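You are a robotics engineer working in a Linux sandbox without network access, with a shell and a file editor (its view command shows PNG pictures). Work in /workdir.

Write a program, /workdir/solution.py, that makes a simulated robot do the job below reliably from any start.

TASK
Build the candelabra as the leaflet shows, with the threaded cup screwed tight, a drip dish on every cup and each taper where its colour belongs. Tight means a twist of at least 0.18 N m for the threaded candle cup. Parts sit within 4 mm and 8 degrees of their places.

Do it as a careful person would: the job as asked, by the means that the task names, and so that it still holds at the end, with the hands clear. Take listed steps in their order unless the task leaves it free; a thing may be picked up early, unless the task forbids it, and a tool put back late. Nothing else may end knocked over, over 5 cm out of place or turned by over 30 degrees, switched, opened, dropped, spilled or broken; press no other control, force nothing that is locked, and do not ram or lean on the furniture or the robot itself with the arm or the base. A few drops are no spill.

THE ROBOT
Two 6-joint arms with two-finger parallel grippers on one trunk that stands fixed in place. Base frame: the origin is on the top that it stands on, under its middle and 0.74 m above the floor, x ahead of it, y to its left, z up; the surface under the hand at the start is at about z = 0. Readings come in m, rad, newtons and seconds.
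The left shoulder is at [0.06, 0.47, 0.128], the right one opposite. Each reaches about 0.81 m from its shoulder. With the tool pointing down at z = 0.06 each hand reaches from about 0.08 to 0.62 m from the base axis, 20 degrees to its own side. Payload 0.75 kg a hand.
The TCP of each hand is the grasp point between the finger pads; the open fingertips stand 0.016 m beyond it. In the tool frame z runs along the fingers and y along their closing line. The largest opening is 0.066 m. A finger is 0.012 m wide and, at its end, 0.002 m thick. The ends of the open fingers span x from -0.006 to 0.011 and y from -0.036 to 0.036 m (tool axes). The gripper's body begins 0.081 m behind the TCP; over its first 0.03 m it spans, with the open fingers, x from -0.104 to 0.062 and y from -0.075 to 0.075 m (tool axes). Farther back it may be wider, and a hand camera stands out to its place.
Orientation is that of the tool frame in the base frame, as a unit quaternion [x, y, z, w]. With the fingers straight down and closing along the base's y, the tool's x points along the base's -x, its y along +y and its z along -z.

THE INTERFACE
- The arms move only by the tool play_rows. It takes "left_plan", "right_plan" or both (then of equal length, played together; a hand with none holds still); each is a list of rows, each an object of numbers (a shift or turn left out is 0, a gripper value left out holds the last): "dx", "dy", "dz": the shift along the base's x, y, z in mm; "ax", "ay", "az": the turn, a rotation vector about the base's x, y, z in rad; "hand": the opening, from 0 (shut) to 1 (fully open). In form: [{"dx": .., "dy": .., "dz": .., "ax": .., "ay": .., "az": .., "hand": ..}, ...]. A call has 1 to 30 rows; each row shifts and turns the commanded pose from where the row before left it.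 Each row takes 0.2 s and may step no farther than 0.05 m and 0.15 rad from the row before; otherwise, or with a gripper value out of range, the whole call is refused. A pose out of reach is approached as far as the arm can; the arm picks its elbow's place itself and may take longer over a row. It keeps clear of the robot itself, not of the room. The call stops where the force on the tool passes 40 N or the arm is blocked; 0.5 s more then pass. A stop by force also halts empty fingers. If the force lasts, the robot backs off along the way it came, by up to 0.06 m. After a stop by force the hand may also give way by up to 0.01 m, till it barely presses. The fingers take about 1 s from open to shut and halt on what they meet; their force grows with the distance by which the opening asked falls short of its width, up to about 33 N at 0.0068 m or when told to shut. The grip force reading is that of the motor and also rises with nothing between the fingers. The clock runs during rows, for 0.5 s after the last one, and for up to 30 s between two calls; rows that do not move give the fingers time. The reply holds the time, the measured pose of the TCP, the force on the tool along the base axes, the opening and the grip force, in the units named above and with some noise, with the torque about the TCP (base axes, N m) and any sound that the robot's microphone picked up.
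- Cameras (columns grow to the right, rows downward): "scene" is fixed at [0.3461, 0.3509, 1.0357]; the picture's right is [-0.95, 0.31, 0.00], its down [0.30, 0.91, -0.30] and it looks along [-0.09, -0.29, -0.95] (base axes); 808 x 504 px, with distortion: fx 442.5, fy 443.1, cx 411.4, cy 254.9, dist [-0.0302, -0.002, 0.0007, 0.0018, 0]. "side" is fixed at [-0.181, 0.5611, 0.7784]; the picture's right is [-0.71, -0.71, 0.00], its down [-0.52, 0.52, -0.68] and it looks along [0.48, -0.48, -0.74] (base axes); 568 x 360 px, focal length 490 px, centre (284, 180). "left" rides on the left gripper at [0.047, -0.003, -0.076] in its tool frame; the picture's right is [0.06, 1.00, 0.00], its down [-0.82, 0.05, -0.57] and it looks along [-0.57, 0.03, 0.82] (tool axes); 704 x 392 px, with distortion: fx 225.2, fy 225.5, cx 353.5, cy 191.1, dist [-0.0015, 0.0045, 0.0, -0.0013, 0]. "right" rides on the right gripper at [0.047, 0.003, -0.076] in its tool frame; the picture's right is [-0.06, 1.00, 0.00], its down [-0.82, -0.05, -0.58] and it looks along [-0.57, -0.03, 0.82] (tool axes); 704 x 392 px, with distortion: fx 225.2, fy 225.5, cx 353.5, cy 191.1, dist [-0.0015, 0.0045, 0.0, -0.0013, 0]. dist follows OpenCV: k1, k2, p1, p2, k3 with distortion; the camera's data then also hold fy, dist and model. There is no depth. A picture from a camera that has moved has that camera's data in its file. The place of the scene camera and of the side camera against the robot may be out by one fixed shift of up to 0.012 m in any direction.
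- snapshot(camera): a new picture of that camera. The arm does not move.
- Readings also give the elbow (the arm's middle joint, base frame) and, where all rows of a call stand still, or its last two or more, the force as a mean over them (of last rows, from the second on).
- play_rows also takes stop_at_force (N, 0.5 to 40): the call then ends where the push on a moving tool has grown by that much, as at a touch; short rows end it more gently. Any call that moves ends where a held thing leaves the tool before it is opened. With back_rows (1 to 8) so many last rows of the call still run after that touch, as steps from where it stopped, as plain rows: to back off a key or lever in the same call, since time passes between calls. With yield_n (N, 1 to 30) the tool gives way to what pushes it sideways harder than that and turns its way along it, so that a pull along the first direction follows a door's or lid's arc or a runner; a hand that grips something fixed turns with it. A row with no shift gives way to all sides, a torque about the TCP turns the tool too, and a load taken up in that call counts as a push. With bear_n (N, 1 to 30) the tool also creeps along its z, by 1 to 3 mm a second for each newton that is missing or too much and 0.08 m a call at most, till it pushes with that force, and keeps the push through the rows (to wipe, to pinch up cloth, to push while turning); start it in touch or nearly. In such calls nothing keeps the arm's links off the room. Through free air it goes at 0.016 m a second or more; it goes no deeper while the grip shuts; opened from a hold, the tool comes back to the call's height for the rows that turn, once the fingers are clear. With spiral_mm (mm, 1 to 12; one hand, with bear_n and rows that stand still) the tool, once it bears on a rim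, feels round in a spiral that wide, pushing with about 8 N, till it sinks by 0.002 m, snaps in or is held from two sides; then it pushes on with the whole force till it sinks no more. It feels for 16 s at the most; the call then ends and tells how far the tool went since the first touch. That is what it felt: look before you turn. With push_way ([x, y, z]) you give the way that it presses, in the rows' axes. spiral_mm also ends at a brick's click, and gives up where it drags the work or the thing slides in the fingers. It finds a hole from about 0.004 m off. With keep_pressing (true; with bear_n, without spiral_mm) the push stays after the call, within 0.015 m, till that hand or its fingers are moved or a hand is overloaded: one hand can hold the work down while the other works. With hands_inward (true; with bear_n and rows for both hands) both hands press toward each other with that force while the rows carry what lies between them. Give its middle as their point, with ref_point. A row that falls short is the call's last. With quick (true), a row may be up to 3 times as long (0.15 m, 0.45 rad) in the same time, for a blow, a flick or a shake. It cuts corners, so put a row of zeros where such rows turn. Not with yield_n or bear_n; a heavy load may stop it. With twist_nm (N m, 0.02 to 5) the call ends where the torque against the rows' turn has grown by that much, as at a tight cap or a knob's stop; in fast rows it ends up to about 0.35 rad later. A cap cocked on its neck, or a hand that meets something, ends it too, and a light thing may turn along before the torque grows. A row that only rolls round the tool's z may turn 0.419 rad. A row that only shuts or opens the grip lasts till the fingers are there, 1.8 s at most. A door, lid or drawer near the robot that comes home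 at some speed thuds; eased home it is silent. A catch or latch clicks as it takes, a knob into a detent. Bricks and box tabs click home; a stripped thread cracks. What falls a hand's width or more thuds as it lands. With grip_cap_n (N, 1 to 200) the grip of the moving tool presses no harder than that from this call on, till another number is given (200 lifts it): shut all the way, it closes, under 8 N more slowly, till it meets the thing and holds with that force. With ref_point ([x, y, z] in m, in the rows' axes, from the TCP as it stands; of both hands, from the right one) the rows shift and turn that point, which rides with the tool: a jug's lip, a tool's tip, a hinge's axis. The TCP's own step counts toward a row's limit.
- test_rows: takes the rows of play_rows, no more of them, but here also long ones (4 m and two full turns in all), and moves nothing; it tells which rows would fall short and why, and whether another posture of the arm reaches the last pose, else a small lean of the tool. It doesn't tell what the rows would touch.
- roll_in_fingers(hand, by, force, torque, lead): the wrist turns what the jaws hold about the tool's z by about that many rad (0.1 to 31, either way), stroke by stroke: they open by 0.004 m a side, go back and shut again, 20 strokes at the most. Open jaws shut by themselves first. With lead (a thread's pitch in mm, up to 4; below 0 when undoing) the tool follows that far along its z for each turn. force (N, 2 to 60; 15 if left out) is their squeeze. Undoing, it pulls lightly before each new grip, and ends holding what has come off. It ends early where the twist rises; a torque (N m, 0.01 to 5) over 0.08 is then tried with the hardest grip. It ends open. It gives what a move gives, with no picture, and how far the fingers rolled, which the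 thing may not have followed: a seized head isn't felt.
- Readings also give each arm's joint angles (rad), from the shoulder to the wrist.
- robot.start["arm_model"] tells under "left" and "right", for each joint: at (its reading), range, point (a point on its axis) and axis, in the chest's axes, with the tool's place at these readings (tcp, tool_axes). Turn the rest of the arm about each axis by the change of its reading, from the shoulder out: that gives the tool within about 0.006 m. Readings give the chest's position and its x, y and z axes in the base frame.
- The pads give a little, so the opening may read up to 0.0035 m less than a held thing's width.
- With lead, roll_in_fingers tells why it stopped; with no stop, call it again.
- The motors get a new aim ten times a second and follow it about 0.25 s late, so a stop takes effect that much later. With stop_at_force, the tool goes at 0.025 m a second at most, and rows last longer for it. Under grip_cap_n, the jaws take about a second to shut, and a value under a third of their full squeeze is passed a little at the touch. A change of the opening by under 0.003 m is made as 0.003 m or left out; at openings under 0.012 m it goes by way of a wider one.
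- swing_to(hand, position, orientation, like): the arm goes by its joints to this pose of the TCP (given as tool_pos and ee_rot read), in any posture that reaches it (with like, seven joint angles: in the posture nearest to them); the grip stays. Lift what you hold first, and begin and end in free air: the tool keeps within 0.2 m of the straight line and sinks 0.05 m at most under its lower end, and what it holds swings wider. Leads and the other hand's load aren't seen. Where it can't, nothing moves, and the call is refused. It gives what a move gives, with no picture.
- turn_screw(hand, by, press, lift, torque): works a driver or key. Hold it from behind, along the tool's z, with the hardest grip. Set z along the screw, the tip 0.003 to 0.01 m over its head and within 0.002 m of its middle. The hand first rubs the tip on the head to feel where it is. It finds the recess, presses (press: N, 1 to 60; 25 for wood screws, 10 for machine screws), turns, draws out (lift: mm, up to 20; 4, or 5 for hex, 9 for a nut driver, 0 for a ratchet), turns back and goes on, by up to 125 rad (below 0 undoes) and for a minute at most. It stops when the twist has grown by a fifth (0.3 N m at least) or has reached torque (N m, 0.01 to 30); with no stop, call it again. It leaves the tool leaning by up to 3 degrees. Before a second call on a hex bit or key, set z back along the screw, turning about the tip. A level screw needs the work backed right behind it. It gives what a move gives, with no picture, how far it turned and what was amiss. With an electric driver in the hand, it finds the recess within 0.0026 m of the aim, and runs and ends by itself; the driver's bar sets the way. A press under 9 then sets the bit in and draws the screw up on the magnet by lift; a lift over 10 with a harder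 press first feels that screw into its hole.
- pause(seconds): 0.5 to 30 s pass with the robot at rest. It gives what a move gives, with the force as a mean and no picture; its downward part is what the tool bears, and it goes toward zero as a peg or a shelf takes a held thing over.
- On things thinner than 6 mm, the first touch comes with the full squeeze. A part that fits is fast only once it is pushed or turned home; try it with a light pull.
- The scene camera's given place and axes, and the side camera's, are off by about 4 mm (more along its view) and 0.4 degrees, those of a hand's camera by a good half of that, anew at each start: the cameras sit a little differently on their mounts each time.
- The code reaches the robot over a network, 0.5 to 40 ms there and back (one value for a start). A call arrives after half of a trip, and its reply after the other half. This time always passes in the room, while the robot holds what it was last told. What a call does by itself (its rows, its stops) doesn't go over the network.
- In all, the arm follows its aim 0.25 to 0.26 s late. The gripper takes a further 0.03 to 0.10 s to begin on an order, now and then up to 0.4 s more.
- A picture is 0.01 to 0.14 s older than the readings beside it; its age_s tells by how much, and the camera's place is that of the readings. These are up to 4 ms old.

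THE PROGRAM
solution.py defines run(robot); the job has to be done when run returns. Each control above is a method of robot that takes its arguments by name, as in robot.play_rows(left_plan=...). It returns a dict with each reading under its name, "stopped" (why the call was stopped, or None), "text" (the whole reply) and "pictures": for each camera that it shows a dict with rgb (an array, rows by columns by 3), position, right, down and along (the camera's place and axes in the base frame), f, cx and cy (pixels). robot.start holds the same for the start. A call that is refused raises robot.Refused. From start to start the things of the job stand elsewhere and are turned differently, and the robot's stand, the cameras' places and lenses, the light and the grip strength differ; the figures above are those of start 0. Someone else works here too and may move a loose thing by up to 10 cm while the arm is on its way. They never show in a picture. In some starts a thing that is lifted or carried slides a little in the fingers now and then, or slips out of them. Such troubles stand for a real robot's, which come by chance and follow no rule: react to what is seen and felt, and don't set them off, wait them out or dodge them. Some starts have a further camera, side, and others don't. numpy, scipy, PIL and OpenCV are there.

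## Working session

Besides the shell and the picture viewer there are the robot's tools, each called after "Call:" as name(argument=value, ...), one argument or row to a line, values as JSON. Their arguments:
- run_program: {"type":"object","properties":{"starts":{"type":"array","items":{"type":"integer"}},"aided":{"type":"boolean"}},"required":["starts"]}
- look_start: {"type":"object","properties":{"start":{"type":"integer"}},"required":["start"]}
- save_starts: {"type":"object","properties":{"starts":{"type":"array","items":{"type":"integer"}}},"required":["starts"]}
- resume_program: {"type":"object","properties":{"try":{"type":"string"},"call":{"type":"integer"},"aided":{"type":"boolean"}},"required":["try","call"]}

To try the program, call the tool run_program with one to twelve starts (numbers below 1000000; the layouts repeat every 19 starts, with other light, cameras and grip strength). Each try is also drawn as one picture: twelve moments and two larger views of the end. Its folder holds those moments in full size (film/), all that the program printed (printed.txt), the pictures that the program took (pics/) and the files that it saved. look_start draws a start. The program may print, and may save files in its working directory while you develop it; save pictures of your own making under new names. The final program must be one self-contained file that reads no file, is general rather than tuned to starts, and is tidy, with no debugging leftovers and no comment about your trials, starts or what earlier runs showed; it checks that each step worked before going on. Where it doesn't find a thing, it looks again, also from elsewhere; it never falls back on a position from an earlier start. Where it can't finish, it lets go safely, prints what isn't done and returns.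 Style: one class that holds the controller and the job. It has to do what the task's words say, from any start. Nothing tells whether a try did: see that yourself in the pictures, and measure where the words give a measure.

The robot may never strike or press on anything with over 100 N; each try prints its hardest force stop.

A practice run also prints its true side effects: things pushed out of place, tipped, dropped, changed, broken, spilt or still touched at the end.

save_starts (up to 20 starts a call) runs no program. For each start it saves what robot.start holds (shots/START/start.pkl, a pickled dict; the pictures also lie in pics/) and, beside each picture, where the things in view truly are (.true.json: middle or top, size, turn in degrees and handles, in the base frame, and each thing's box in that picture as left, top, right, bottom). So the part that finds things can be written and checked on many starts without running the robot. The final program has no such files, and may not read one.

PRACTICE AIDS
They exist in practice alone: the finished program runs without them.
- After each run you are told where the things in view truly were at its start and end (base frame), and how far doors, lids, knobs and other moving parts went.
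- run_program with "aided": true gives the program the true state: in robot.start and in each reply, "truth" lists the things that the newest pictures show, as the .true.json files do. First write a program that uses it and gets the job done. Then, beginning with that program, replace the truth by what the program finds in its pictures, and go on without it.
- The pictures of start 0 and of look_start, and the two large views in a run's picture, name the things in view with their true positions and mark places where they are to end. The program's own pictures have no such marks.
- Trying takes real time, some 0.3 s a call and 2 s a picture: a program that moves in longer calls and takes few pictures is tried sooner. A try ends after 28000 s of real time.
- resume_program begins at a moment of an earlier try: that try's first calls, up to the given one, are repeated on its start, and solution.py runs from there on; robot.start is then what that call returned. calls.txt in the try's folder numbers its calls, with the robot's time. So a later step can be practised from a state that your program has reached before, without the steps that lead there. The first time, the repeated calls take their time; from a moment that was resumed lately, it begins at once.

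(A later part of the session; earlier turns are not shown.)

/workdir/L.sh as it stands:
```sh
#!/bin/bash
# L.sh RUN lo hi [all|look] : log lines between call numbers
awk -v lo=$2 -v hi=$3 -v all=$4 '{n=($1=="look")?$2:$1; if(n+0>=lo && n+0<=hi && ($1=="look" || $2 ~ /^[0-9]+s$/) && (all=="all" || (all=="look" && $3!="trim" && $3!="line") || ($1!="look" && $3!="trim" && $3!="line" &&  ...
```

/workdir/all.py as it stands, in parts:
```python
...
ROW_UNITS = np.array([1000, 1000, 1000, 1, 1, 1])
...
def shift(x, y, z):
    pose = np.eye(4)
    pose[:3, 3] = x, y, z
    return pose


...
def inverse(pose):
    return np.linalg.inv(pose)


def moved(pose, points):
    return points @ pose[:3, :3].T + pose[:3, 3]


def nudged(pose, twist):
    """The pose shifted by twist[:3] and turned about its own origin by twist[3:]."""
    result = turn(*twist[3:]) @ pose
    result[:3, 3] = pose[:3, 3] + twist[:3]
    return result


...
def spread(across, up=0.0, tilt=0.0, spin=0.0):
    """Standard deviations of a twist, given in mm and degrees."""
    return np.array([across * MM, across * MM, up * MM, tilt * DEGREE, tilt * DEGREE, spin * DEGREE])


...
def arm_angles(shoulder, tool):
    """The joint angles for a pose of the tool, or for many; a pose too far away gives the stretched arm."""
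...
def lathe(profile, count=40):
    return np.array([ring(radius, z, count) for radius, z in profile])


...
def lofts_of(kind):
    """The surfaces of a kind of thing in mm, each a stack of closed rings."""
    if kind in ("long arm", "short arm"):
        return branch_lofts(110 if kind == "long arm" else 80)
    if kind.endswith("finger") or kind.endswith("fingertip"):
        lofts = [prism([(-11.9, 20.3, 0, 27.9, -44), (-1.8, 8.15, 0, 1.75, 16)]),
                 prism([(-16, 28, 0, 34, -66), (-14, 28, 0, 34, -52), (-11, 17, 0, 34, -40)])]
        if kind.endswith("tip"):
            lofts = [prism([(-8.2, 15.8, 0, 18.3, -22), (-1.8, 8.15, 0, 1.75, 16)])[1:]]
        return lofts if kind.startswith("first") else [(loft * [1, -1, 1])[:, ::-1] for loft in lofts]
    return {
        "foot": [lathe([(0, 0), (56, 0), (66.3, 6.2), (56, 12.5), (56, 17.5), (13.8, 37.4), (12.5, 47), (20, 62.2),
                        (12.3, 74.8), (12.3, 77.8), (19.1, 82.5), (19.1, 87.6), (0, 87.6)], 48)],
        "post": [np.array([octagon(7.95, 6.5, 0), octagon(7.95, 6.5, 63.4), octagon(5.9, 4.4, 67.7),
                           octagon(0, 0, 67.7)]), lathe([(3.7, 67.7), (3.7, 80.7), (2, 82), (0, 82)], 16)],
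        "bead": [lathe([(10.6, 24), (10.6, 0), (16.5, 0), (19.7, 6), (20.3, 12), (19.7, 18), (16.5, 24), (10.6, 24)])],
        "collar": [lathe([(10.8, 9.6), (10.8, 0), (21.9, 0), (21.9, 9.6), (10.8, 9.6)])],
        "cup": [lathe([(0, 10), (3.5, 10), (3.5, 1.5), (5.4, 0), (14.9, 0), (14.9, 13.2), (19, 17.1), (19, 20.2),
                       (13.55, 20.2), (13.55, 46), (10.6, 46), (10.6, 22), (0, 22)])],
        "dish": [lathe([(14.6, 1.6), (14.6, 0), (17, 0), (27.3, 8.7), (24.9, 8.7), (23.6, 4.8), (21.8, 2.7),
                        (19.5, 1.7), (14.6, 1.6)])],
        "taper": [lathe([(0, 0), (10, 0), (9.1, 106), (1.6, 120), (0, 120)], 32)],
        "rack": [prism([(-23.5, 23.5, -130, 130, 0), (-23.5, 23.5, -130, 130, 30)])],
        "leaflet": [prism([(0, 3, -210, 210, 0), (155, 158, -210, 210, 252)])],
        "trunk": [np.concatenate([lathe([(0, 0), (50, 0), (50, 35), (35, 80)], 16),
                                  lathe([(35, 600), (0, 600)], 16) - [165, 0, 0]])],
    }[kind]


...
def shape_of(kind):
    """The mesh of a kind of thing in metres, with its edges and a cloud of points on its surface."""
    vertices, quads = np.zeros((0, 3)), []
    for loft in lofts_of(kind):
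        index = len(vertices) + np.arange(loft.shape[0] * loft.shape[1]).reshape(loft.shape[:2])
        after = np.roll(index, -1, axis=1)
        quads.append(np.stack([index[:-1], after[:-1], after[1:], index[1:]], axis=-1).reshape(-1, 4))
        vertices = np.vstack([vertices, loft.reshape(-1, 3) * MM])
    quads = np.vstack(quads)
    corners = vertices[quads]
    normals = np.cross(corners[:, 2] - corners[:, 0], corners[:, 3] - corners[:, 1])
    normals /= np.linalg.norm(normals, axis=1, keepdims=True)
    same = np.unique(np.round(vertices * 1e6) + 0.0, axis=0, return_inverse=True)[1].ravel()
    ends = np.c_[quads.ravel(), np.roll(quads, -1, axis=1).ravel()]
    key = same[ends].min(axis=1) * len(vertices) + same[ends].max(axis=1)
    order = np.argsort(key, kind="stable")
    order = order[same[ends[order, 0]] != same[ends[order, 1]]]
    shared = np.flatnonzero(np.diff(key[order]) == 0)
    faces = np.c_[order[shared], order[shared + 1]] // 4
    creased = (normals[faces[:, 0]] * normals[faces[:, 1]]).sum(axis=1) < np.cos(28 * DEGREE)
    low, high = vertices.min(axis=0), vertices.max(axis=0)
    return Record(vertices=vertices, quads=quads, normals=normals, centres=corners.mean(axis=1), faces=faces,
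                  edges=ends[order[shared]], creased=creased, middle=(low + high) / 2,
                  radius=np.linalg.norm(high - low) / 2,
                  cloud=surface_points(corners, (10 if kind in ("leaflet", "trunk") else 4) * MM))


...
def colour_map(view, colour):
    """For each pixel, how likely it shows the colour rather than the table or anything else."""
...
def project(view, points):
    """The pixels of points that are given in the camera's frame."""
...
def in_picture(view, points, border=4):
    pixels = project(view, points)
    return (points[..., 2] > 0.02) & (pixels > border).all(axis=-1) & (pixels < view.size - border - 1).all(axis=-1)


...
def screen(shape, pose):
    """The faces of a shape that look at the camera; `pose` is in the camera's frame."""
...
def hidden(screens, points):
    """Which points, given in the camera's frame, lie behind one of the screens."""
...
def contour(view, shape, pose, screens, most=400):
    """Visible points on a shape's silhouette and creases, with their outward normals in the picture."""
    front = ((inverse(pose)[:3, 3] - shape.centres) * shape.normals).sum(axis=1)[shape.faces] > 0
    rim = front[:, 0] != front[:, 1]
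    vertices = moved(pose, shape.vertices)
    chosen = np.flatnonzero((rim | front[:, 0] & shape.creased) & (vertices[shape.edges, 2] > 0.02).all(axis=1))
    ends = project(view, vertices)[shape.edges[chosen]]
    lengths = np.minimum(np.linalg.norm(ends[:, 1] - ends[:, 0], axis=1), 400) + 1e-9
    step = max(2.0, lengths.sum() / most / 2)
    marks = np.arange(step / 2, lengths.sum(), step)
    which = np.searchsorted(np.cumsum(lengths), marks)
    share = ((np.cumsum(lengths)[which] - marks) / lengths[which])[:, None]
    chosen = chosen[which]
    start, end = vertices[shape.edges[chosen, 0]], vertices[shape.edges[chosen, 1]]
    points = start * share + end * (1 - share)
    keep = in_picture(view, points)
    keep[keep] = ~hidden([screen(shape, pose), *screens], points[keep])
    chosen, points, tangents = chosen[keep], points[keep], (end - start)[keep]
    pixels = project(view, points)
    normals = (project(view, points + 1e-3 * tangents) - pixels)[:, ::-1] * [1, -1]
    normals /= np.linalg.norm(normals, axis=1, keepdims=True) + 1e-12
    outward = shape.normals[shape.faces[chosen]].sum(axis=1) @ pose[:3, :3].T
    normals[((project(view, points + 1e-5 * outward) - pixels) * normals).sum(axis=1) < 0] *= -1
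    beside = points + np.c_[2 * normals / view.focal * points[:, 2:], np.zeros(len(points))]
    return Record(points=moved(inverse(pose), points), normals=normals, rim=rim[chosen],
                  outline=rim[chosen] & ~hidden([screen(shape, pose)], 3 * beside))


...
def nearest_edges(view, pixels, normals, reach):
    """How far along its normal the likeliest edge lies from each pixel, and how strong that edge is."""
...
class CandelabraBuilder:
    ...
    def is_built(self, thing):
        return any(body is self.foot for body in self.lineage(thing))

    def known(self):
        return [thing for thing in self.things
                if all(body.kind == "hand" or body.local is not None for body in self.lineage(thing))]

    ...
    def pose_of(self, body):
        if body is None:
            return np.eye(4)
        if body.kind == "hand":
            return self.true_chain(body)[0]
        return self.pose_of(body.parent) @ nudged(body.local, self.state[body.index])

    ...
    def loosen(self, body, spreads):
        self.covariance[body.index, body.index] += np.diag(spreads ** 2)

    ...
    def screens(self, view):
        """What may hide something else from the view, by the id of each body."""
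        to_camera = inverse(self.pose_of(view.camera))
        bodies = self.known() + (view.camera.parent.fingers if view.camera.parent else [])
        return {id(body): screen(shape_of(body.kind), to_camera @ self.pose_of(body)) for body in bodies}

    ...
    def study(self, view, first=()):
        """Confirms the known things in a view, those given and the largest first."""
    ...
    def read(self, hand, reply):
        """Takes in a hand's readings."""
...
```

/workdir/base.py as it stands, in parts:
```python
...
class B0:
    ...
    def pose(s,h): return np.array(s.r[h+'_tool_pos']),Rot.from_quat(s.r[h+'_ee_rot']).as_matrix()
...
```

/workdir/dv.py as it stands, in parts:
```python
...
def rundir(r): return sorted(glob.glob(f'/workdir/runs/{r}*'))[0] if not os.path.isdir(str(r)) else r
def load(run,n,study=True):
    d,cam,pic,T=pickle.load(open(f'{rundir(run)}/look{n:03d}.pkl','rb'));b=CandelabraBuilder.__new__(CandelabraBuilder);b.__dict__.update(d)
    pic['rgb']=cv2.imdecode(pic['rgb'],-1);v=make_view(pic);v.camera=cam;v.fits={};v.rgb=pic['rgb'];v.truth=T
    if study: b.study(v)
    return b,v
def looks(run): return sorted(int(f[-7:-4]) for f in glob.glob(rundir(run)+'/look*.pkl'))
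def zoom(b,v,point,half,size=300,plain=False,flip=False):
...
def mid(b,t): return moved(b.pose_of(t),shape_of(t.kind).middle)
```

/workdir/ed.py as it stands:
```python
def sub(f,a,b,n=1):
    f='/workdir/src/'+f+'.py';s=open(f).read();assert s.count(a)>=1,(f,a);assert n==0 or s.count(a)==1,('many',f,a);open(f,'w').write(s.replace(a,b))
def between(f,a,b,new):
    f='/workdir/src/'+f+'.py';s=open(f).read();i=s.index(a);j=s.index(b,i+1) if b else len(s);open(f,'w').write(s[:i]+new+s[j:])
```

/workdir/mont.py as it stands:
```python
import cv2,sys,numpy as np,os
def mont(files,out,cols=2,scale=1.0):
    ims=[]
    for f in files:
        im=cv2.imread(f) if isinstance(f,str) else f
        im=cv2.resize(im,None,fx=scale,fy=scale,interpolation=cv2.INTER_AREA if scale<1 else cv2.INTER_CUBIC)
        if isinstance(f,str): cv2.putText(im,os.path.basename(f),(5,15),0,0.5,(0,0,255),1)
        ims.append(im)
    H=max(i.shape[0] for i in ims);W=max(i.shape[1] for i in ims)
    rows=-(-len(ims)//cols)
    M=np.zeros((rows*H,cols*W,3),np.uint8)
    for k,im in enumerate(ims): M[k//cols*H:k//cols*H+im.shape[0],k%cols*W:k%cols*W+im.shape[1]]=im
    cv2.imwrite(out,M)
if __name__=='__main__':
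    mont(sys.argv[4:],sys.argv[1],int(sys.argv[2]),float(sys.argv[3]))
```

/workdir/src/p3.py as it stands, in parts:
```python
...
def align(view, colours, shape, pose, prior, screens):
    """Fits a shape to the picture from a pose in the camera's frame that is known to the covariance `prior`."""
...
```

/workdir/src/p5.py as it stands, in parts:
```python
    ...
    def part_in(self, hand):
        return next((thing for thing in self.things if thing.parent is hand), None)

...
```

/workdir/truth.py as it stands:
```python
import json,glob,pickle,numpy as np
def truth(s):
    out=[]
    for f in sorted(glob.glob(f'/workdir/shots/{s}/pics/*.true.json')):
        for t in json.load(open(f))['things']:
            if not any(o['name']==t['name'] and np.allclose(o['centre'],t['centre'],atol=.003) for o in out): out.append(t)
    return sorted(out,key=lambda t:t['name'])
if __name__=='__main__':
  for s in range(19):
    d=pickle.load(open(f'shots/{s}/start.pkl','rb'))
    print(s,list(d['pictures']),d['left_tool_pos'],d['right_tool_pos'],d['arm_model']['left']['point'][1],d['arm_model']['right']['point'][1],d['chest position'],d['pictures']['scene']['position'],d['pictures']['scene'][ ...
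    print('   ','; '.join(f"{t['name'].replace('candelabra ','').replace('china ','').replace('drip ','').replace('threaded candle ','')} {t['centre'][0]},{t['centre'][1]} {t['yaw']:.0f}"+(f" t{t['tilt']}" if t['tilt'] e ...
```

View /workdir/v/z.png

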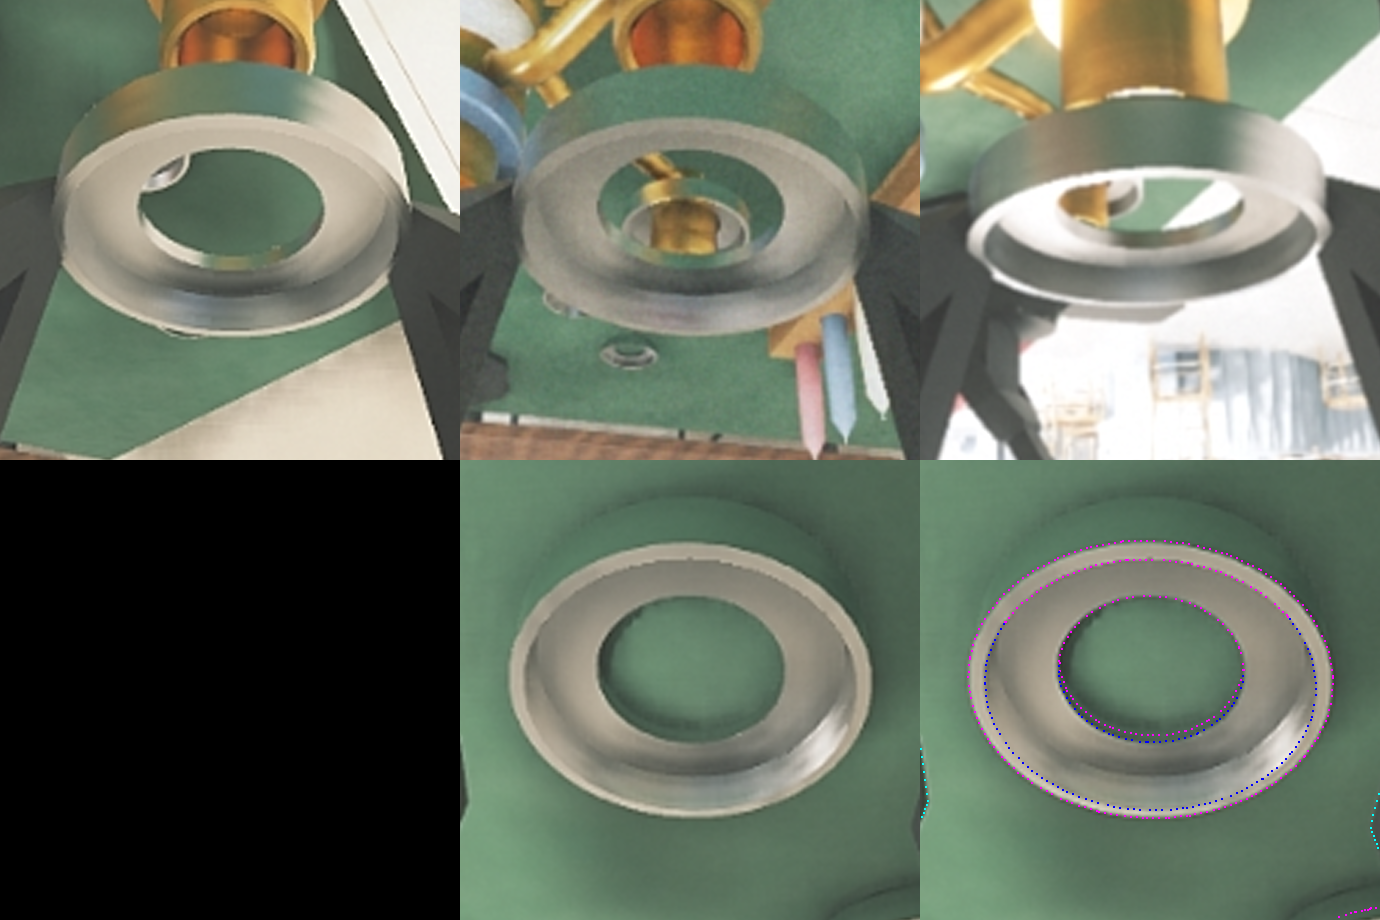

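```bash
cd /workdir && ./L.sh 018_start8 15 330 | cut -c1-120 | head -120
```

```text
20 74s arrange [0.0, 0.0, 0.0] 0 64.15 2.03
20 74s arrange [0.0, 0.0, 0.0] 1 59.68 2.03
20 74s leg long arm left 1 2.34 14.99
32 103s grip long arm 36.70
46 123s lowered [-0.6 0.7 1.2 | 1.4 0.2 -0.4]
47 123s entered [-0.5 0.5 1.5 | 1.4 0.2 -0.5]
50 127s lowered [0.0 -1.0 4.4 | 1.2 0.2 -0.4]
51 127s entered [-0.3 -0.9 4.5 | 1.4 0.3 -0.6]
51 127s down [-0.4 -0.8 -63.5 | 1.4 0.3 -0.6]
52 129s down [-0.0 0.1 -49.3 | 2.1 0.5 -0.5]
53 132s down [-0.1 0.4 -33.6 | 2.8 0.7 -0.6]
54 134s down [0.2 0.6 -19.7 | 3.7 1.0 -0.6]
55 136s down [0.3 0.7 -1.2 | 3.6 0.9 -0.6]
56 137s down [0.4 1.0 -0.2 | 3.8 0.9 -0.6]
57 137s seated [0.0 0.6 -0.1 | 3.6 0.4 -0.8]
60 140s left [-0.3 -0.1 0.1 | 0.1 0.5 -0.1]
61 142s leg bead left 1 1.52 27.00
70 154s grip bead 37.10
82 170s lowered [0.7 -0.7 2.2 | 0.6 0.4 0.2]
83 170s entered [0.6 -0.5 2.4 | 0.7 0.5 0.1]
88 176s lowered [-0.2 -0.4 1.1 | 0.8 0.5 -0.0]
89 176s entered [-0.2 -0.5 1.3 | 0.7 0.6 -0.0]
94 181s lowered [-0.3 -1.5 2.9 | 0.8 0.6 -0.0]
95 181s entered [-0.2 -1.3 2.8 | 0.8 0.7 -0.0]
95 181s down [-0.3 -1.2 -47.2 | 0.8 0.7 -0.0]
96 184s down [0.9 1.5 -37.3 | 2.2 1.0 -0.3]
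97 186s down [1.2 2.7 -25.8 | 3.5 1.2 -0.2]
98 188s down [1.5 2.6 -4.8 | 3.5 1.2 -0.0]
99 190s down [1.1 2.4 0.6 | 3.6 1.1 0.1]
100 190s seated [0.2 1.8 0.9 | 4.0 1.1 0.1]
103 194s left [0.2 0.0 0.1 | 2.5 0.0 -0.0]
104 195s leg short arm left 1 1.41 26.96
114 209s grip short arm 35.50
129 229s lowered [0.0 -0.4 1.5 | 0.5 0.1 -0.2]
130 229s entered [-0.1 -0.5 1.7 | 0.5 0.1 -0.1]
133 232s lowered [0.1 0.3 0.9 | 0.8 0.2 -0.1]
134 232s entered [-0.0 0.3 1.0 | 0.7 0.2 -0.0]
139 238s lowered [1.2 0.2 1.5 | 0.8 0.2 0.1]
140 238s entered [1.0 0.3 1.7 | 0.8 0.2 0.1]
145 244s lowered [0.7 -1.2 4.1 | 0.6 0.2 -0.0]
146 244s entered [0.9 -1.1 4.1 | 0.5 0.2 -0.1]
146 244s down [0.8 -1.1 -21.9 | 0.5 0.2 -0.1]
147 246s down [0.3 0.7 -10.6 | 1.8 0.6 -0.1]
148 248s down [0.5 1.3 -1.3 | 2.4 0.7 -0.2]
149 249s down [0.6 1.1 0.3 | 2.5 0.6 -0.1]
150 249s seated [0.1 0.9 0.5 | 2.2 0.7 -0.2]
153 252s left [-0.2 -0.4 0.4 | -0.8 -0.3 0.0]
153 252s leg collar left 1 1.17 27.03
163 266s grip collar 42.50
175 281s lowered [0.9 -1.0 4.0 | -0.1 0.2 0.1]
176 281s entered [0.8 -1.3 4.0 | -0.3 0.5 0.2]
176 281s down [0.7 -1.2 -4.0 | -0.3 0.5 0.2]
177 283s down [1.1 -0.6 -0.4 | -0.1 0.4 0.3]
178 283s seated [0.8 -0.6 -0.4 | -0.2 0.6 0.3]
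181 286s left [0.7 -0.8 0.4 | 0.3 -0.4 -0.0]
181 286s leg cup left 2 1.70 47.45
192 304s grip cup 27.30
195 311s accept stopped in row 17 (left hand): the held thing left the tool; the commanded pose is now the measured one 
195 311s TROUBLE the cup slipped out of the fingers
198 317s leg cup left 2 4.87 50.85
211 337s grip cup 27.70
219 353s down [0.9 0.3 -1.3 | 0.2 -0.2 0.3]
222 357s leg cup left 1 2.58 0.07
228 368s grip cup 27.30
239 383s lowered [0.3 -0.3 6.1 | 0.1 0.3 -0.3]
240 383s entered [0.2 -0.1 6.5 | 0.1 0.2 -0.4]
241 468s time_s: 468.2
242 535s time_s: 535.4
243 602s time_s: 602.3
244 685s accept the twist at the wrist rose to the torque asked for 119]
244 685s time_s: 684.9
247 688s left [0.1 0.2 0.1 | 1.3 -0.5 -0.0]
247 688s leg dish right 1 1.08 27.03
260 712s grip dish 51.50
280 737s lowered [-0.2 -0.7 3.5 | -0.3 0.2 0.4]
281 737s entered [-0.2 -1.1 3.3 | -0.4 0.3 0.4]
281 737s down [-0.3 -1.0 -22.7 | -0.4 0.3 0.4]
282 740s down [-1.5 0.7 -3.1 | -0.5 0.5 0.7]
283 741s down [-1.6 -0.4 -2.6 | -0.9 0.4 1.0]
284 742s down [-1.6 -1.0 -1.9 | -1.2 0.5 0.9]
285 743s down [-1.7 -1.2 -1.5 | -1.6 0.7 1.2]
286 744s down [-1.7 -1.6 -1.1 | -2.0 0.7 1.4]
287 744s down [-1.8 -1.8 -0.4 | -2.3 1.0 1.5]
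288 744s seated [-1.3 -2.2 -1.7 | -0.1 0.7 1.6]
291 748s left [-0.4 -0.9 -0.9 | 0.3 0.9 0.0]
291 748s leg dish left 1 1.97 26.90
298 766s grip dish 52.30
310 782s lowered [0.3 0.6 3.6 | 0.1 0.7 -0.1]
311 782s entered [0.4 1.1 4.0 | 0.0 0.7 -0.1]
311 782s down [0.3 1.2 -22.0 | 0.0 0.7 -0.1]
312 785s down [1.5 0.3 -3.0 | 0.3 0.9 0.2]
313 786s down [1.7 0.6 -2.1 | 0.4 0.5 0.1]
314 787s down [1.9 1.5 -0.7 | 0.7 0.3 0.0]
315 787s seated [2.0 1.6 -1.7 | 0.4 0.5 -0.0]
318 791s left [0.4 -0.1 -0.5 | 0.3 0.1 -0.0]
318 791s leg dish left 1 1.48 27.07
328 807s grip dish 52.30
```

```bash
cd /workdir && python - <<'E'
import json,glob
T=json.load(open(sorted(glob.glob('shots/8/**/*.true.json',recursive=True))[0]))
T=T if isinstance(T,list) else T.get('things',T)
for t in T: print({k:v for k,v in t.items() if k not in('box',)})
E
```

```text
{'name': 'candelabra foot', 'centre': [0.174, 0.049, 0.085], 'size': [0.132, 0.132, 0.17], 'yaw': -42.0, 'tilt': 0, 'foot_top_z': [0.0, 0.17]}
{'name': 'long candelabra arm', 'centre': [0.26, 0.363, 0.023], 'size': [0.258, 0.038, 0.046], 'yaw': -93.0, 'tilt': 0, 'foot_top_z': [0.0, 0.046]}
{'name': 'china bead', 'centre': [0.11, 0.196, 0.012], 'size': [0.039, 0.037, 0.024], 'yaw': 170.0, 'tilt': 0, 'foot_top_z': [0.0, 0.024]}
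{'name': 'short candelabra arm', 'centre': [0.421, 0.324, 0.023], 'size': [0.198, 0.038, 0.046], 'yaw': -99.0, 'tilt': 0, 'foot_top_z': [0.0, 0.046]}
{'name': 'china collar', 'centre': [0.339, 0.196, 0.005], 'size': [0.044, 0.042, 0.01], 'yaw': -172.0, 'tilt': 0, 'foot_top_z': [0.0, 0.01]}
{'name': 'drip dish', 'centre': [0.561, -0.083, 0.006], 'size': [0.054, 0.051, 0.011], 'yaw': 45.0, 'tilt': 0, 'foot_top_z': [0.0, 0.011]}
{'name': 'blue taper', 'centre': [0.425, -0.059, 0.068], 'size': [0.02, 0.02, 0.12], 'yaw': -1.0, 'tilt': 0, 'foot_top_z': [0.008, 0.128]}
{'name': 'drip dish', 'centre': [0.22, -0.276, 0.006], 'size': [0.054, 0.051, 0.011], 'yaw': -127.0, 'tilt': 0, 'foot_top_z': [0.0, 0.011]}
{'name': 'blue taper', 'centre': [0.421, -0.215, 0.068], 'size': [0.02, 0.02, 0.12], 'yaw': -1.0, 'tilt': 0, 'foot_top_z': [0.008, 0.128]}
{'name': 'drip dish', 'centre': [0.279, -0.369, 0.006], 'size': [0.054, 0.051, 0.011], 'yaw': -48.0, 'tilt': 0, 'foot_top_z': [0.0, 0.011]}
{'name': 'pink taper', 'centre': [0.42, -0.267, 0.068], 'size': [0.02, 0.02, 0.12], 'yaw': -1.0, 'tilt': 0, 'foot_top_z': [0.008, 0.128]}
{'name': 'drip dish', 'centre': [0.32, -0.039, 0.006], 'size': [0.054, 0.051, 0.011], 'yaw': -102.0, 'tilt': 0, 'foot_top_z': [0.0, 0.011]}
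{'name': 'pink taper', 'centre': [0.424, -0.111, 0.068], 'size': [0.02, 0.02, 0.12], 'yaw': -1.0, 'tilt': 0, 'foot_top_z': [0.008, 0.128]}
{'name': 'drip dish', 'centre': [0.384, 0.055, 0.006], 'size': [0.054, 0.051, 0.011], 'yaw': -11.0, 'tilt': 0, 'foot_top_z': [0.0, 0.011]}
{'name': 'cream taper', 'centre': [0.423, -0.163, 0.068], 'size': [0.02, 0.02, 0.12], 'yaw': -1.0, 'tilt': 0, 'foot_top_z': [0.008, 0.128]}
{'name': 'threaded candle cup', 'centre': [0.496, 0.246, 0.019], 'size': [0.038, 0.038, 0.046], 'yaw': -8.0, 'tilt': 90, 'foot_top_z': [0.0, 0.038]}
```

```bash
cd /workdir && cat > a40.py <<'E'
from dv import *
import sys
run,lo,hi=sys.argv[1],int(sys.argv[2]),int(sys.argv[3])
calls=pickle.load(open(rundir(run)+'/calls.pkl','rb'))
# rebuild commands backwards from a look pickle
L=[n for n in looks(run) if n<=lo][-1]
b,v=load(run,L,False)
for n,name,kw,r in calls:
    if n<=L or n>hi or name!='play_rows': continue
    h=b.hands[0] if 'left_plan' in kw else b.hands[1]
    c0=h.command.copy()
    for row in kw[h.name+'_plan']: h.command=nudged(h.command,np.array([row[k] for k in('dx','dy','dz','ax','ay','az')])/ROW_UNITS)
    a0=h.angles.copy();p0=h.reading.copy();b.read(h,r)
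    aim=arm_angles(h.shoulder,h.command)
    if n>=lo: print(n,'cmd',np.round((h.command-c0)[:3,3]*1000,1),'got',np.round((h.reading-p0)[:3,3]*1000,1),'dq',np.round((h.angles-a0)*1000).astype(int),'aim-q',np.round((aim-h.angles)*1000).astype(int),'F',r[h.name+'_wrist_force'])
E
python a40.py 018_start8 73 99
```

```text
73 cmd [  62.8 -142.2  125.1] got [  63.9 -144.1  133.6] dq [ -112   121  -609   247    27 -1160] aim-q [-12   4  14  25 -27 -24] F [0.7, 0.6, 1.9]
75 cmd [  1.    2.3 -20.1] got [  1.1   1.  -18.8] dq [-21  30   8  64  -3 -63] aim-q [ -9   0  24  21 -35 -15] F [0.9, 0.1, 2.2]
76 cmd [ 0.8  3.5 11.6] got [ 0.3  1.2 -3.3] dq [ 2  0 11 -4 -8 18] aim-q [ -6 -34  24  19 -34 -16] F [1.6, -7.8, 1.2]
78 cmd [-0.   0.1 -4.5] got [ 3.1  1.  -2.5] dq [  8  -1  12  -3 -14   6] aim-q [-13 -30  25  19 -34 -18] F [2.9, -4.4, 1.2]
79 cmd [-2.2 -0.5 -2.7] got [-2.5  0.1 -2.5] dq [ -6  -1  10  -1 -10   1] aim-q [-14 -28  23  21 -35 -23] F [2.9, -7.4, 0.9]
80 cmd [-0.5 -0.5 -0.9] got [-0.9 -0.6 -0.4] dq [-3  0  2  0 -4  0] aim-q [-13 -26  22  21 -34 -24] F [2.5, -5.9, 1.2]
82 cmd [ 0.   0.  -9.2] got [-0.7  0.6 -6.4] dq [ -2  -1  25  -3 -30   4] aim-q [-11 -18  21  19 -33 -18] F [2.8, -5.3, 2.8]
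84 cmd [0. 0. 8.] got [-1.3 -0.5  4.7] dq [ -2  -1 -15   2  19  -7] aim-q [ -8 -23  15  22 -27 -20] F [3.0, -5.9, 1.1]
86 cmd [1.5 0.1 1. ] got [2.3 0.4 1.5] dq [ 6  0 -5 -1  6  2] aim-q [-10 -22  17  21 -29 -18] F [2.7, -5.2, 0.8]
88 cmd [ 0.   0.  -8.7] got [ 0.   0.2 -5. ] dq [ -1  -1  19  -2 -25   7] aim-q [ -9 -16  20  18 -32 -16] F [2.0, -4.5, 1.5]
90 cmd [0. 0. 8.] got [ 0.4 -1.8  8.4] dq [  1  -1 -27   0  25  -3] aim-q [-11 -21  26  23 -32 -21] F [2.2, -3.5, 2.0]
92 cmd [-0.5  1.  -2.4] got [-0.5  2.2 -5.3] dq [ 0  0 15  0 -7  1] aim-q [-11 -23  21  21 -33 -20] F [1.5, -5.9, 1.3]
94 cmd [ 0.   0.  -6.9] got [ 0.1  0.6 -4.8] dq [  0  -1  19  -3 -23   9] aim-q [-11 -17  20  20 -32 -21] F [1.3, -4.3, 2.1]
96 cmd [ -0.2  -0.7 -20. ] got [-1.1 -2.2 -9.9] dq [ -5   0  42 -14 -67  13] aim-q [ -8   2  24  20 -28 -13] F [0.8, -4.6, 4.7]
97 cmd [  0.5   0.9 -20. ] got [ -0.2  -0.8 -11.9] dq [  1   5  42 -23 -63  31] aim-q [ -6  17  28  24 -28 -15] F [1.4, -6.7, 8.2]
98 cmd [  0.7   1.6 -20. ] got [  0.    0.1 -21.3] dq [  1  25  44 -25 -64  38] aim-q [ -3  14  28  25 -26 -18] F [1.3, -9.1, 6.0]
99 cmd [ 0.9  1.6 -6. ] got [ 0.5  0.1 -5.4] dq [  2   7  11 -10 -16  16] aim-q [ -1  12  33  26 -29 -18] F [-0.2, -8.9, 6.6]
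```

```bash
cd /workdir && python - <<'E'
from dv import *
for n in (142,158,164,171,181,185,187,199,224):
    try: b,v=load('018_start12',n,False)
    except Exception as e: continue
    print(n,[(t['centre'],t['tilt']) for t in v.truth if 'threaded' in t['name']],[(t['centre'],t['yaw']) for t in v.truth if 'foot' in t['name']])
for n in (240,247):
    b,v=load('018_start8',n,False)
    print(n,[(t['name'][:9],t['centre'],t['tilt'],t['yaw']) for t in v.truth if 'threaded' in t['name'] or 'foot' in t['name'] or 'arm' in t['name']])
E
python a40.py 018_start12 176 181; python a40.py 018_start8 235 240;  python a40.py 018_start8 278 288; python - <<'E'
import pickle
for n,name,kw,r in pickle.load(open('/workdir/runs/018_start8/calls.pkl','rb')):
    if name=='roll_in_fingers': print(n,r['left_tool_pos'],r['left_joint angles'][-1],r['left_wrist_force'],r['left_ft_torque'],r['text'].split('chest axes')[1][58:].replace('\n','; '))
E
```

```text
142 [([0.097, 0.232, 0.019], 90)] [([0.366, 0.061, 0.085], 13.0)]
158 [([0.424, 0.297, 0.023], 0)] [([0.366, 0.061, 0.085], 13.0)]
164 [([0.424, 0.297, 0.023], 0)] [([0.366, 0.061, 0.085], 13.0)]
171 [([0.424, 0.298, 0.081], 1)] [([0.366, 0.061, 0.085], 13.0)]
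181 [([0.366, 0.062, 0.189], 1)] [([0.366, 0.061, 0.085], 13.0)]
185 [([0.133, 0.205, 0.023], 0)] [([0.366, 0.061, 0.085], 13.0)]
187 [([0.133, 0.205, 0.023], 0)] [([0.366, 0.061, 0.085], 13.0)]
199 [([0.133, 0.205, 0.023], 0)] [([0.366, 0.061, 0.085], 13.0)]
224 [([0.133, 0.205, 0.023], 0)] [([0.366, 0.061, 0.085], 13.0)]
240 [('candelabr', [0.174, 0.049, 0.085], 0, -42.0), ('long cand', [0.174, 0.049, 0.111], 0, 138.0), ('short can', [0.174, 0.05, 0.153], 0, -132.0), ('threaded ', [0.173, 0.051, 0.19], 2, -128.0)]
247 [('candelabr', [0.174, 0.049, 0.085], 0, -42.0), ('long cand', [0.174, 0.049, 0.111], 0, 138.0), ('short can', [0.174, 0.049, 0.153], 0, -132.0), ('threaded ', [0.174, 0.049, 0.181], 0, 40.0)]
177 cmd [-0.4 -0.1 -4.7] got [ 0.1 -0.3 -1.4] dq [  0  -7  17  -1 -14  -1] aim-q [-13 -60  47  16 -31  -5] F [10.2, -12.2, 4.5]
178 cmd [-0.5  0.1 -3.7] got [-1.   0.2 -4.4] dq [ -1 -11  34  -2 -22   1] aim-q [-13 -59  41  17 -28  -6] F [8.8, -13.4, 4.6]
180 cmd [ 0.   0.  -9.4] got [-0.5  0.2 -9. ] dq [ -1 -18  63   1 -47   1] aim-q [-12 -54  34  16 -22  -5] F [9.8, -12.0, 4.2]
235 cmd [ 0.9 -0.9 -5.7] got [ 0.6  0.  -5.3] dq [  1  -2  20   1 -21   1] aim-q [-15 -36  22  19 -21 -15] F [2.7, -9.5, 2.7]
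236 cmd [ 0.4 -0.8 -2. ] got [ 0.6 -0.8 -0.6] dq [ 1  0  3 -1 -7  2] aim-q [-16 -33  22  19 -20 -17] F [3.6, -7.6, 1.4]
237 cmd [-0.1 -0.1 -1.7] got [ 0.  -0.5 -0.5] dq [ 0  0  2  0 -5  0] aim-q [-16 -33  26  19 -21 -17] F [1.8, -7.2, 1.6]
239 cmd [  0.    0.  -10.1] got [ -0.8   0.3 -11.3] dq [ -2  -1  39   2 -36  -3] aim-q [-14 -33  22  18 -19 -15] F [3.0, -8.9, 1.3]
278 cmd [-0.7 -0.  -0.7] got [-1.   0.6 -0.9] dq [ 3  0  3 -1 -5  5] aim-q [  3   4  14 -18 -35   4] F [0.4, 1.2, 2.6]
280 cmd [ 0.   0.  -8.5] got [ 0.   0.4 -7. ] dq [  0   7  14   6 -21 -11] aim-q [  3   5  18 -19 -39   6] F [0.3, -1.6, 2.4]
282 cmd [ -0.2  -0.6 -20. ] got [  0.5  -1.5 -19.4] dq [ -2  15  48  14 -63 -24] aim-q [  5  10  12 -19 -35   8] F [-0.1, 1.0, 4.4]
283 cmd [-0.9  0.4 -4.3] got [ 0.   1.1 -0.6] dq [ 0  1  3  7 -9 -1] aim-q [  8  14  16 -23 -39   7] F [-0.8, -0.4, 7.7]
284 cmd [-1.  -0.2 -3.8] got [-0.1  0.5 -0.7] dq [  0  -1   5   7 -10  -8] aim-q [ 10  18  21 -27 -41  12] F [0.2, -3.3, 15.1]
285 cmd [-1.  -0.6 -3.1] got [-0.1  0.2 -0.3] dq [  1  -3   8   3 -13  -1] aim-q [ 11  22  22 -28 -39  11] F [0.9, -1.9, 17.4]
286 cmd [-1.  -0.7 -2.7] got [-0.2  0.4 -0.5] dq [  0  -2   6   5 -11  -1] aim-q [ 12  24  25 -31 -38  10] F [1.3, 0.5, 17.8]
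287 cmd [-1.  -1.  -2.3] got [-0.1  0.3 -0.6] dq [  1  -2   7   2 -12  -2] aim-q [ 12  25  28 -30 -34  10] F [2.6, -0.1, 17.9]
241 [0.1686, 0.046, 0.1975] -2.548 [1.7, -5.4, 2.1] [0.14, 0.04, 0.0] ers rolled: 6.161; strokes: 4
242 [0.1699, 0.0451, 0.1892] -2.911 [-0.5, 2.3, -0.7] [-0.04, -0.01, 0.0] ers rolled: 6.475; strokes: 4
243 [0.1694, 0.0458, 0.1901] -2.679 [-1.1, 2.4, -1.9] [-0.16, -0.08, 0.04] ers rolled: 6.981; strokes: 6
244 [0.1704, 0.0463, 0.1868] -1.271 [-1.2, 3.5, -2.5] [-0.19, -0.07, -0.03] ers rolled: 8.674; strokes: 9; stopped: the twist at the wrist rose to the torque asked for
```

```bash
cd /workdir && cp -r src src_ctx4 && python - <<'E'
from ed import *
sub('p2','''        "dish": [lathe([(14.6, 1.6), (14.6, 0), (17, 0), (27.3, 8.7), (24.9, 8.7), (23.6, 4.8), (21.8, 2.7),
                        (19.5, 1.7), (14.6, 1.6)])],''','''        "dish": [lathe([(14.7, 3), (14.7, 0), (27.1, 0), (27.1, 11), (25, 11), (25, 3), (14.7, 3)])],''')
sub('p2','''    low, high = vertices.min(axis=0), vertices.max(axis=0)
    return Record(vertices=vertices, quads=quads, normals=normals, centres=corners.mean(axis=1), faces=faces,
''','''    low, high = vertices.min(axis=0), vertices.max(axis=0)
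    mirrors = (corners[..., 2].min(axis=1) == 0) & (kind == "dish")  # these faces look like the table
    return Record(vertices=vertices, quads=quads, normals=normals, centres=corners.mean(axis=1), faces=faces,
                  mirrors=mirrors,
''')
sub('p2','''    front = ((inverse(pose)[:3, 3] - shape.centres) * shape.normals).sum(axis=1)[shape.faces] > 0
''','''    front = ((((inverse(pose)[:3, 3] - shape.centres) * shape.normals).sum(axis=1) > 0) & ~shape.mirrors)[shape.faces]
''')
sub('p2','''                  outline=rim[chosen] & ~hidden([screen(shape, pose)], 3 * beside))''','''                  outline=rim[chosen] & (shape.mirrors.any() | ~hidden([screen(shape, pose)], 3 * beside)))''')
E
cat > a41.py <<'E'
# fit dish profile
from dv import *
import dv
V=[]
for run in ('018_start12','018_start8'):
    for n in looks(run):
        if n<186 or n>420: continue
        b,v=load(run,n,False)
        h=v.camera.parent
        if h is None: continue
        for t in b.known():
            if t.kind=='dish':
                P=inverse(b.pose_of(v.camera))@b.pose_of(t)
                if np.linalg.norm(P[:3,3])<0.125 and in_picture(v,P[:3,3]):
                    S=[f for k,f in b.screens(v).items() if k!=id(t)]
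                    V.append((run,n,v,P@shift(0,0,-0.001),S,t.parent is h))
print(len(V));V=V[::max(1,len(V)//24)]
base=lofts_of
def setp(p):
    hole,floor,R,rin,H=p
    def lf(kind):
        return [lathe([(hole,floor),(hole,0),(R,0),(R,H),(rin,H),(rin,floor),(hole,floor)])] if kind=='dish' else base(kind)
    dv.__dict__['lofts_of']=lf;shape_of.cache_clear()
prior=np.diag(spread(2,2,2,2)**2)
def cost(p,update=False):
    setp(p);tot=[];ag=[]
    for i,(run,n,v,P,S,held) in enumerate(V):
        f=align(v,colour_map(v,'grey'),shape_of('dish'),P,prior if update else prior/30,S)
        if f is None: continue
        if update: V[i]=(run,n,v,f.pose,S,held)
        l=contour(v,shape_of('dish'),f.pose,S);px=project(v,moved(f.pose,l.points));g,s=nearest_edges(v,px,l.normals,2)
        r=np.hypot(*l.points[:,:2].T)*1000;z=l.points[:,2]*1000
        tot.append(np.c_[r,z,g*f.pose[2,3]/v.focal[0]*1000,s,(l.points[:,:2]@inverse(f.pose)[:2,3])>0]);ag.append((held,f.agreement,f.colour,f.table,f.score))
    T=np.vstack(tot);return T,np.array(ag)
for p in [(14.7,3,27.1,25,11),(14.7,2.5,27.1,25,11),(14.7,2,27.1,25,11),(14.7,3.5,27.1,25,11),(14.7,4,27.1,25,11)]:
    T,ag=cost(p,True);ok=T[:,3]>5
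    print(p,'cost',np.minimum(T[ok,2]**2,.3).mean().round(4),'held',ag[ag[:,0]==1].mean(0)[1:],'table',ag[ag[:,0]==0].mean(0)[1:])
    for name,m in (('hole',T[:,0]<16),('in top',(abs(T[:,0]-p[3])<.3)&(T[:,1]>8)),('in floor',(abs(T[:,0]-p[3])<.3)&(T[:,1]<8)),('out',T[:,0]>26.5)):
        print('   ',name,[(int((m&(T[:,4]==k)).sum()),round((ok&m&(T[:,4]==k)).sum()/max(1,(m&(T[:,4]==k)).sum()),2),np.median(T[ok&m&(T[:,4]==k),2]).round(2)) for k in (1,0) if (ok&m&(T[:,4]==k)).any()])
E
python a41.py 2>&1 | sed 's/np.float64//g'
```

```text
65
(14.7, 3, 27.1, 25, 11) cost 0.074 held [0.69 0.8  0.02 0.59] table [0.81 0.82 0.03 0.72]
    hole [(1434, (0.92), (0.48)), (1206, (0.91), (-0.04))]
    in top [(2807, (0.84), (-0.04)), (2174, (0.94), (-0.05))]
    in floor [(180, (0.82), (-0.03)), (2126, (0.86), (0.16))]
    out [(2830, (0.92), (-0.01)), (2180, (1.0), (0.0))]
(14.7, 2.5, 27.1, 25, 11) cost 0.0784 held [0.66 0.8  0.03 0.58] table [0.79 0.81 0.03 0.71]
    hole [(1424, (0.64), (0.59)), (1209, (0.79), (-0.47))]
    in top [(2821, (0.83), (-0.04)), (2179, (0.92), (-0.05))]
    in floor [(168, (0.79), (0.43)), (2115, (0.83), (0.29))]
    out [(2829, (0.94), (-0.01)), (2190, (0.98), (-0.0))]
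Traceback (most recent call last):
  File "/workdir/a41.py", line 36, in <module>
    T,ag=cost(p,True);ok=T[:,3]>5
         ~~~~^^^^^^^^
  File "/workdir/a41.py", line 31, in cost
    l=contour(v,shape_of('dish'),f.pose,S);px=project(v,moved(f.pose,l.points));g,s=nearest_edges(v,px,l.normals,2)
                                                                                    ~~~~~~~~~~~~~^^^^^^^^^^^^^^^^^^
  File "/workdir/all.py", line 409, in nearest_edges
    slope = np.linalg.norm(profile[:, 2:] - profile[:, :-2], axis=2)
              ^^^^^^^^^^^^^^^^^^^^^^^^^^^^^^^^^^^^^^^^^^^^^^^^^^^^^^
  File "/workdir/all.py", line 409, in <genexpr>
    slope = np.linalg.norm(profile[:, 2:] - profile[:, :-2], axis=2)
                  ~~~~~~~~^^^^^^^^^^^^^^^^^^^^^^^^^^^^^^^^^^^^^^^^^^
  File "/workdir/all.py", line 335, in sample
cv2.error: OpenCV(4.12.0) /io/opencv/modules/imgproc/src/imgwarp.cpp:1703: error: (-215:Assertion failed) !_map1.empty() in function 'remap'
```

```bash
cd /workdir && sed -i 's/^for p in \[.*/for p in [(14.5,3.3,27.1,25.05,11),(14.5,3.6,27.1,25.05,11),(14.5,4,27.1,25.05,11)]:/; s/        l=contour(v,shape_of(.dish.),f.pose,S);px/        l=contour(v,shape_of("dish"),f.pose,S)\n        if not len(l.points): continue\n        px/' a41.py && python a41.py 2>&1 | sed 's/np.float64//g'
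```

```text
65
(14.5, 3.3, 27.1, 25.05, 11) cost 0.0651 held [0.76 0.8  0.02 0.6 ] table [0.87 0.82 0.03 0.74]
    hole [(1413, (0.96), (0.17)), (1184, (0.95), (0.31))]
    in top [(2834, (0.82), (-0.0)), (2172, (0.94), (-0.04))]
    in floor [(178, (0.82), (-0.12)), (2137, (0.86), (0.03))]
    out [(2828, (0.96), (0.01)), (2182, (0.99), (0.03))]
(14.5, 3.6, 27.1, 25.05, 11) cost 0.061 held [0.77 0.79 0.02 0.61] table [0.94 0.82 0.03 0.75]
    hole [(1405, (0.95), (-0.01)), (1204, (0.97), (0.15))]
    in top [(2827, (0.84), (0.01)), (2171, (0.94), (-0.02))]
    in floor [(190, (0.73), (-0.21)), (2146, (0.84), (-0.1))]
    out [(2830, (0.93), (0.0)), (2200, (0.98), (0.04))]
(14.5, 4, 27.1, 25.05, 11) cost 0.0637 held [0.85 0.8  0.02 0.61] table [0.97 0.83 0.04 0.76]
    hole [(1446, (0.96), (-0.23)), (1202, (0.98), (0.02))]
    in top [(2807, (0.83), (0.02)), (2168, (0.94), (-0.03))]
    in floor [(199, (0.63), (-0.34)), (2134, (0.84), (-0.4))]
    out [(2804, (0.95), (-0.01)), (2165, (1.0), (0.04))]
```

```bash
cd /workdir && python - <<'E'
from ed import *
sub('p2','lathe([(14.7, 3), (14.7, 0), (27.1, 0), (27.1, 11), (25, 11), (25, 3), (14.7, 3)])','lathe([(14.45, 3.6), (14.45, 0), (27.1, 0), (27.1, 11), (25.05, 11), (25.05, 3.6), (14.45, 3.6)])')
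E
python - <<'E'
from dv import *
ims=[]
for r,n in (('018_start12',198),('018_start8',332),('018_start8',414),('018_start8',279),('018_start8',309),('018_start8',288)):
    L=min(looks(r),key=lambda k:abs(k-n))
    b,v=load(r,L,False)
    h=v.camera.parent;d=b.part_in(h);d.local=d.local@shift(0,0,-.002);b.loosen(d,spread(1,1,1));b.study(v)
    ims.append(zoom(b,v,mid(b,d),0.045,460))
    print(L,[(t.kind,bool(f.good),int(f.size),float(round(f.agreement,2))) for t in b.things if (b.is_built(t) or t is d) and (f:=v.fits.get(id(t)))])
cv2.imwrite('v/z.png',np.vstack([np.hstack(ims[i:i+3]) for i in (0,3)]))
E
```

```text
198 [('short arm', False, 65, 0.52), ('collar', True, 59, 0.73), ('dish', True, 310, 0.85)]
332 [('foot', True, 115, 0.85), ('long arm', True, 71, 0.65), ('short arm', False, 188, 0.47), ('cup', True, 70, 0.89), ('bead', True, 47, 0.87), ('collar', True, 53, 0.91), ('dish', True, 76, 0.71), ('dish', True, 310, 0.85)]
414 [('foot', True, 71, 0.8), ('short arm', True, 215, 0.59), ('cup', True, 54, 0.8), ('bead', True, 71, 0.86), ('collar', True, 81, 0.78), ('dish', True, 242, 0.69), ('dish', False, 141, 0.51), ('dish', True, 19, 0.84)]
279 [('foot', True, 190, 0.9), ('long arm', True, 83, 0.61), ('short arm', True, 129, 0.63), ('cup', True, 23, 0.91), ('collar', True, 14, 0.86), ('dish', False, 321, 0.42)]
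309 [('foot', True, 59, 0.69), ('long arm', True, 45, 0.67), ('short arm', True, 63, 0.6), ('bead', True, 70, 0.74), ('collar', True, 88, 0.56), ('dish', True, 311, 0.63)]
288 [('foot', True, 165, 0.93), ('long arm', True, 88, 0.65), ('short arm', True, 80, 0.6), ('cup', True, 27, 0.81), ('collar', True, 12, 0.83), ('dish', True, 228, 0.74)]
```

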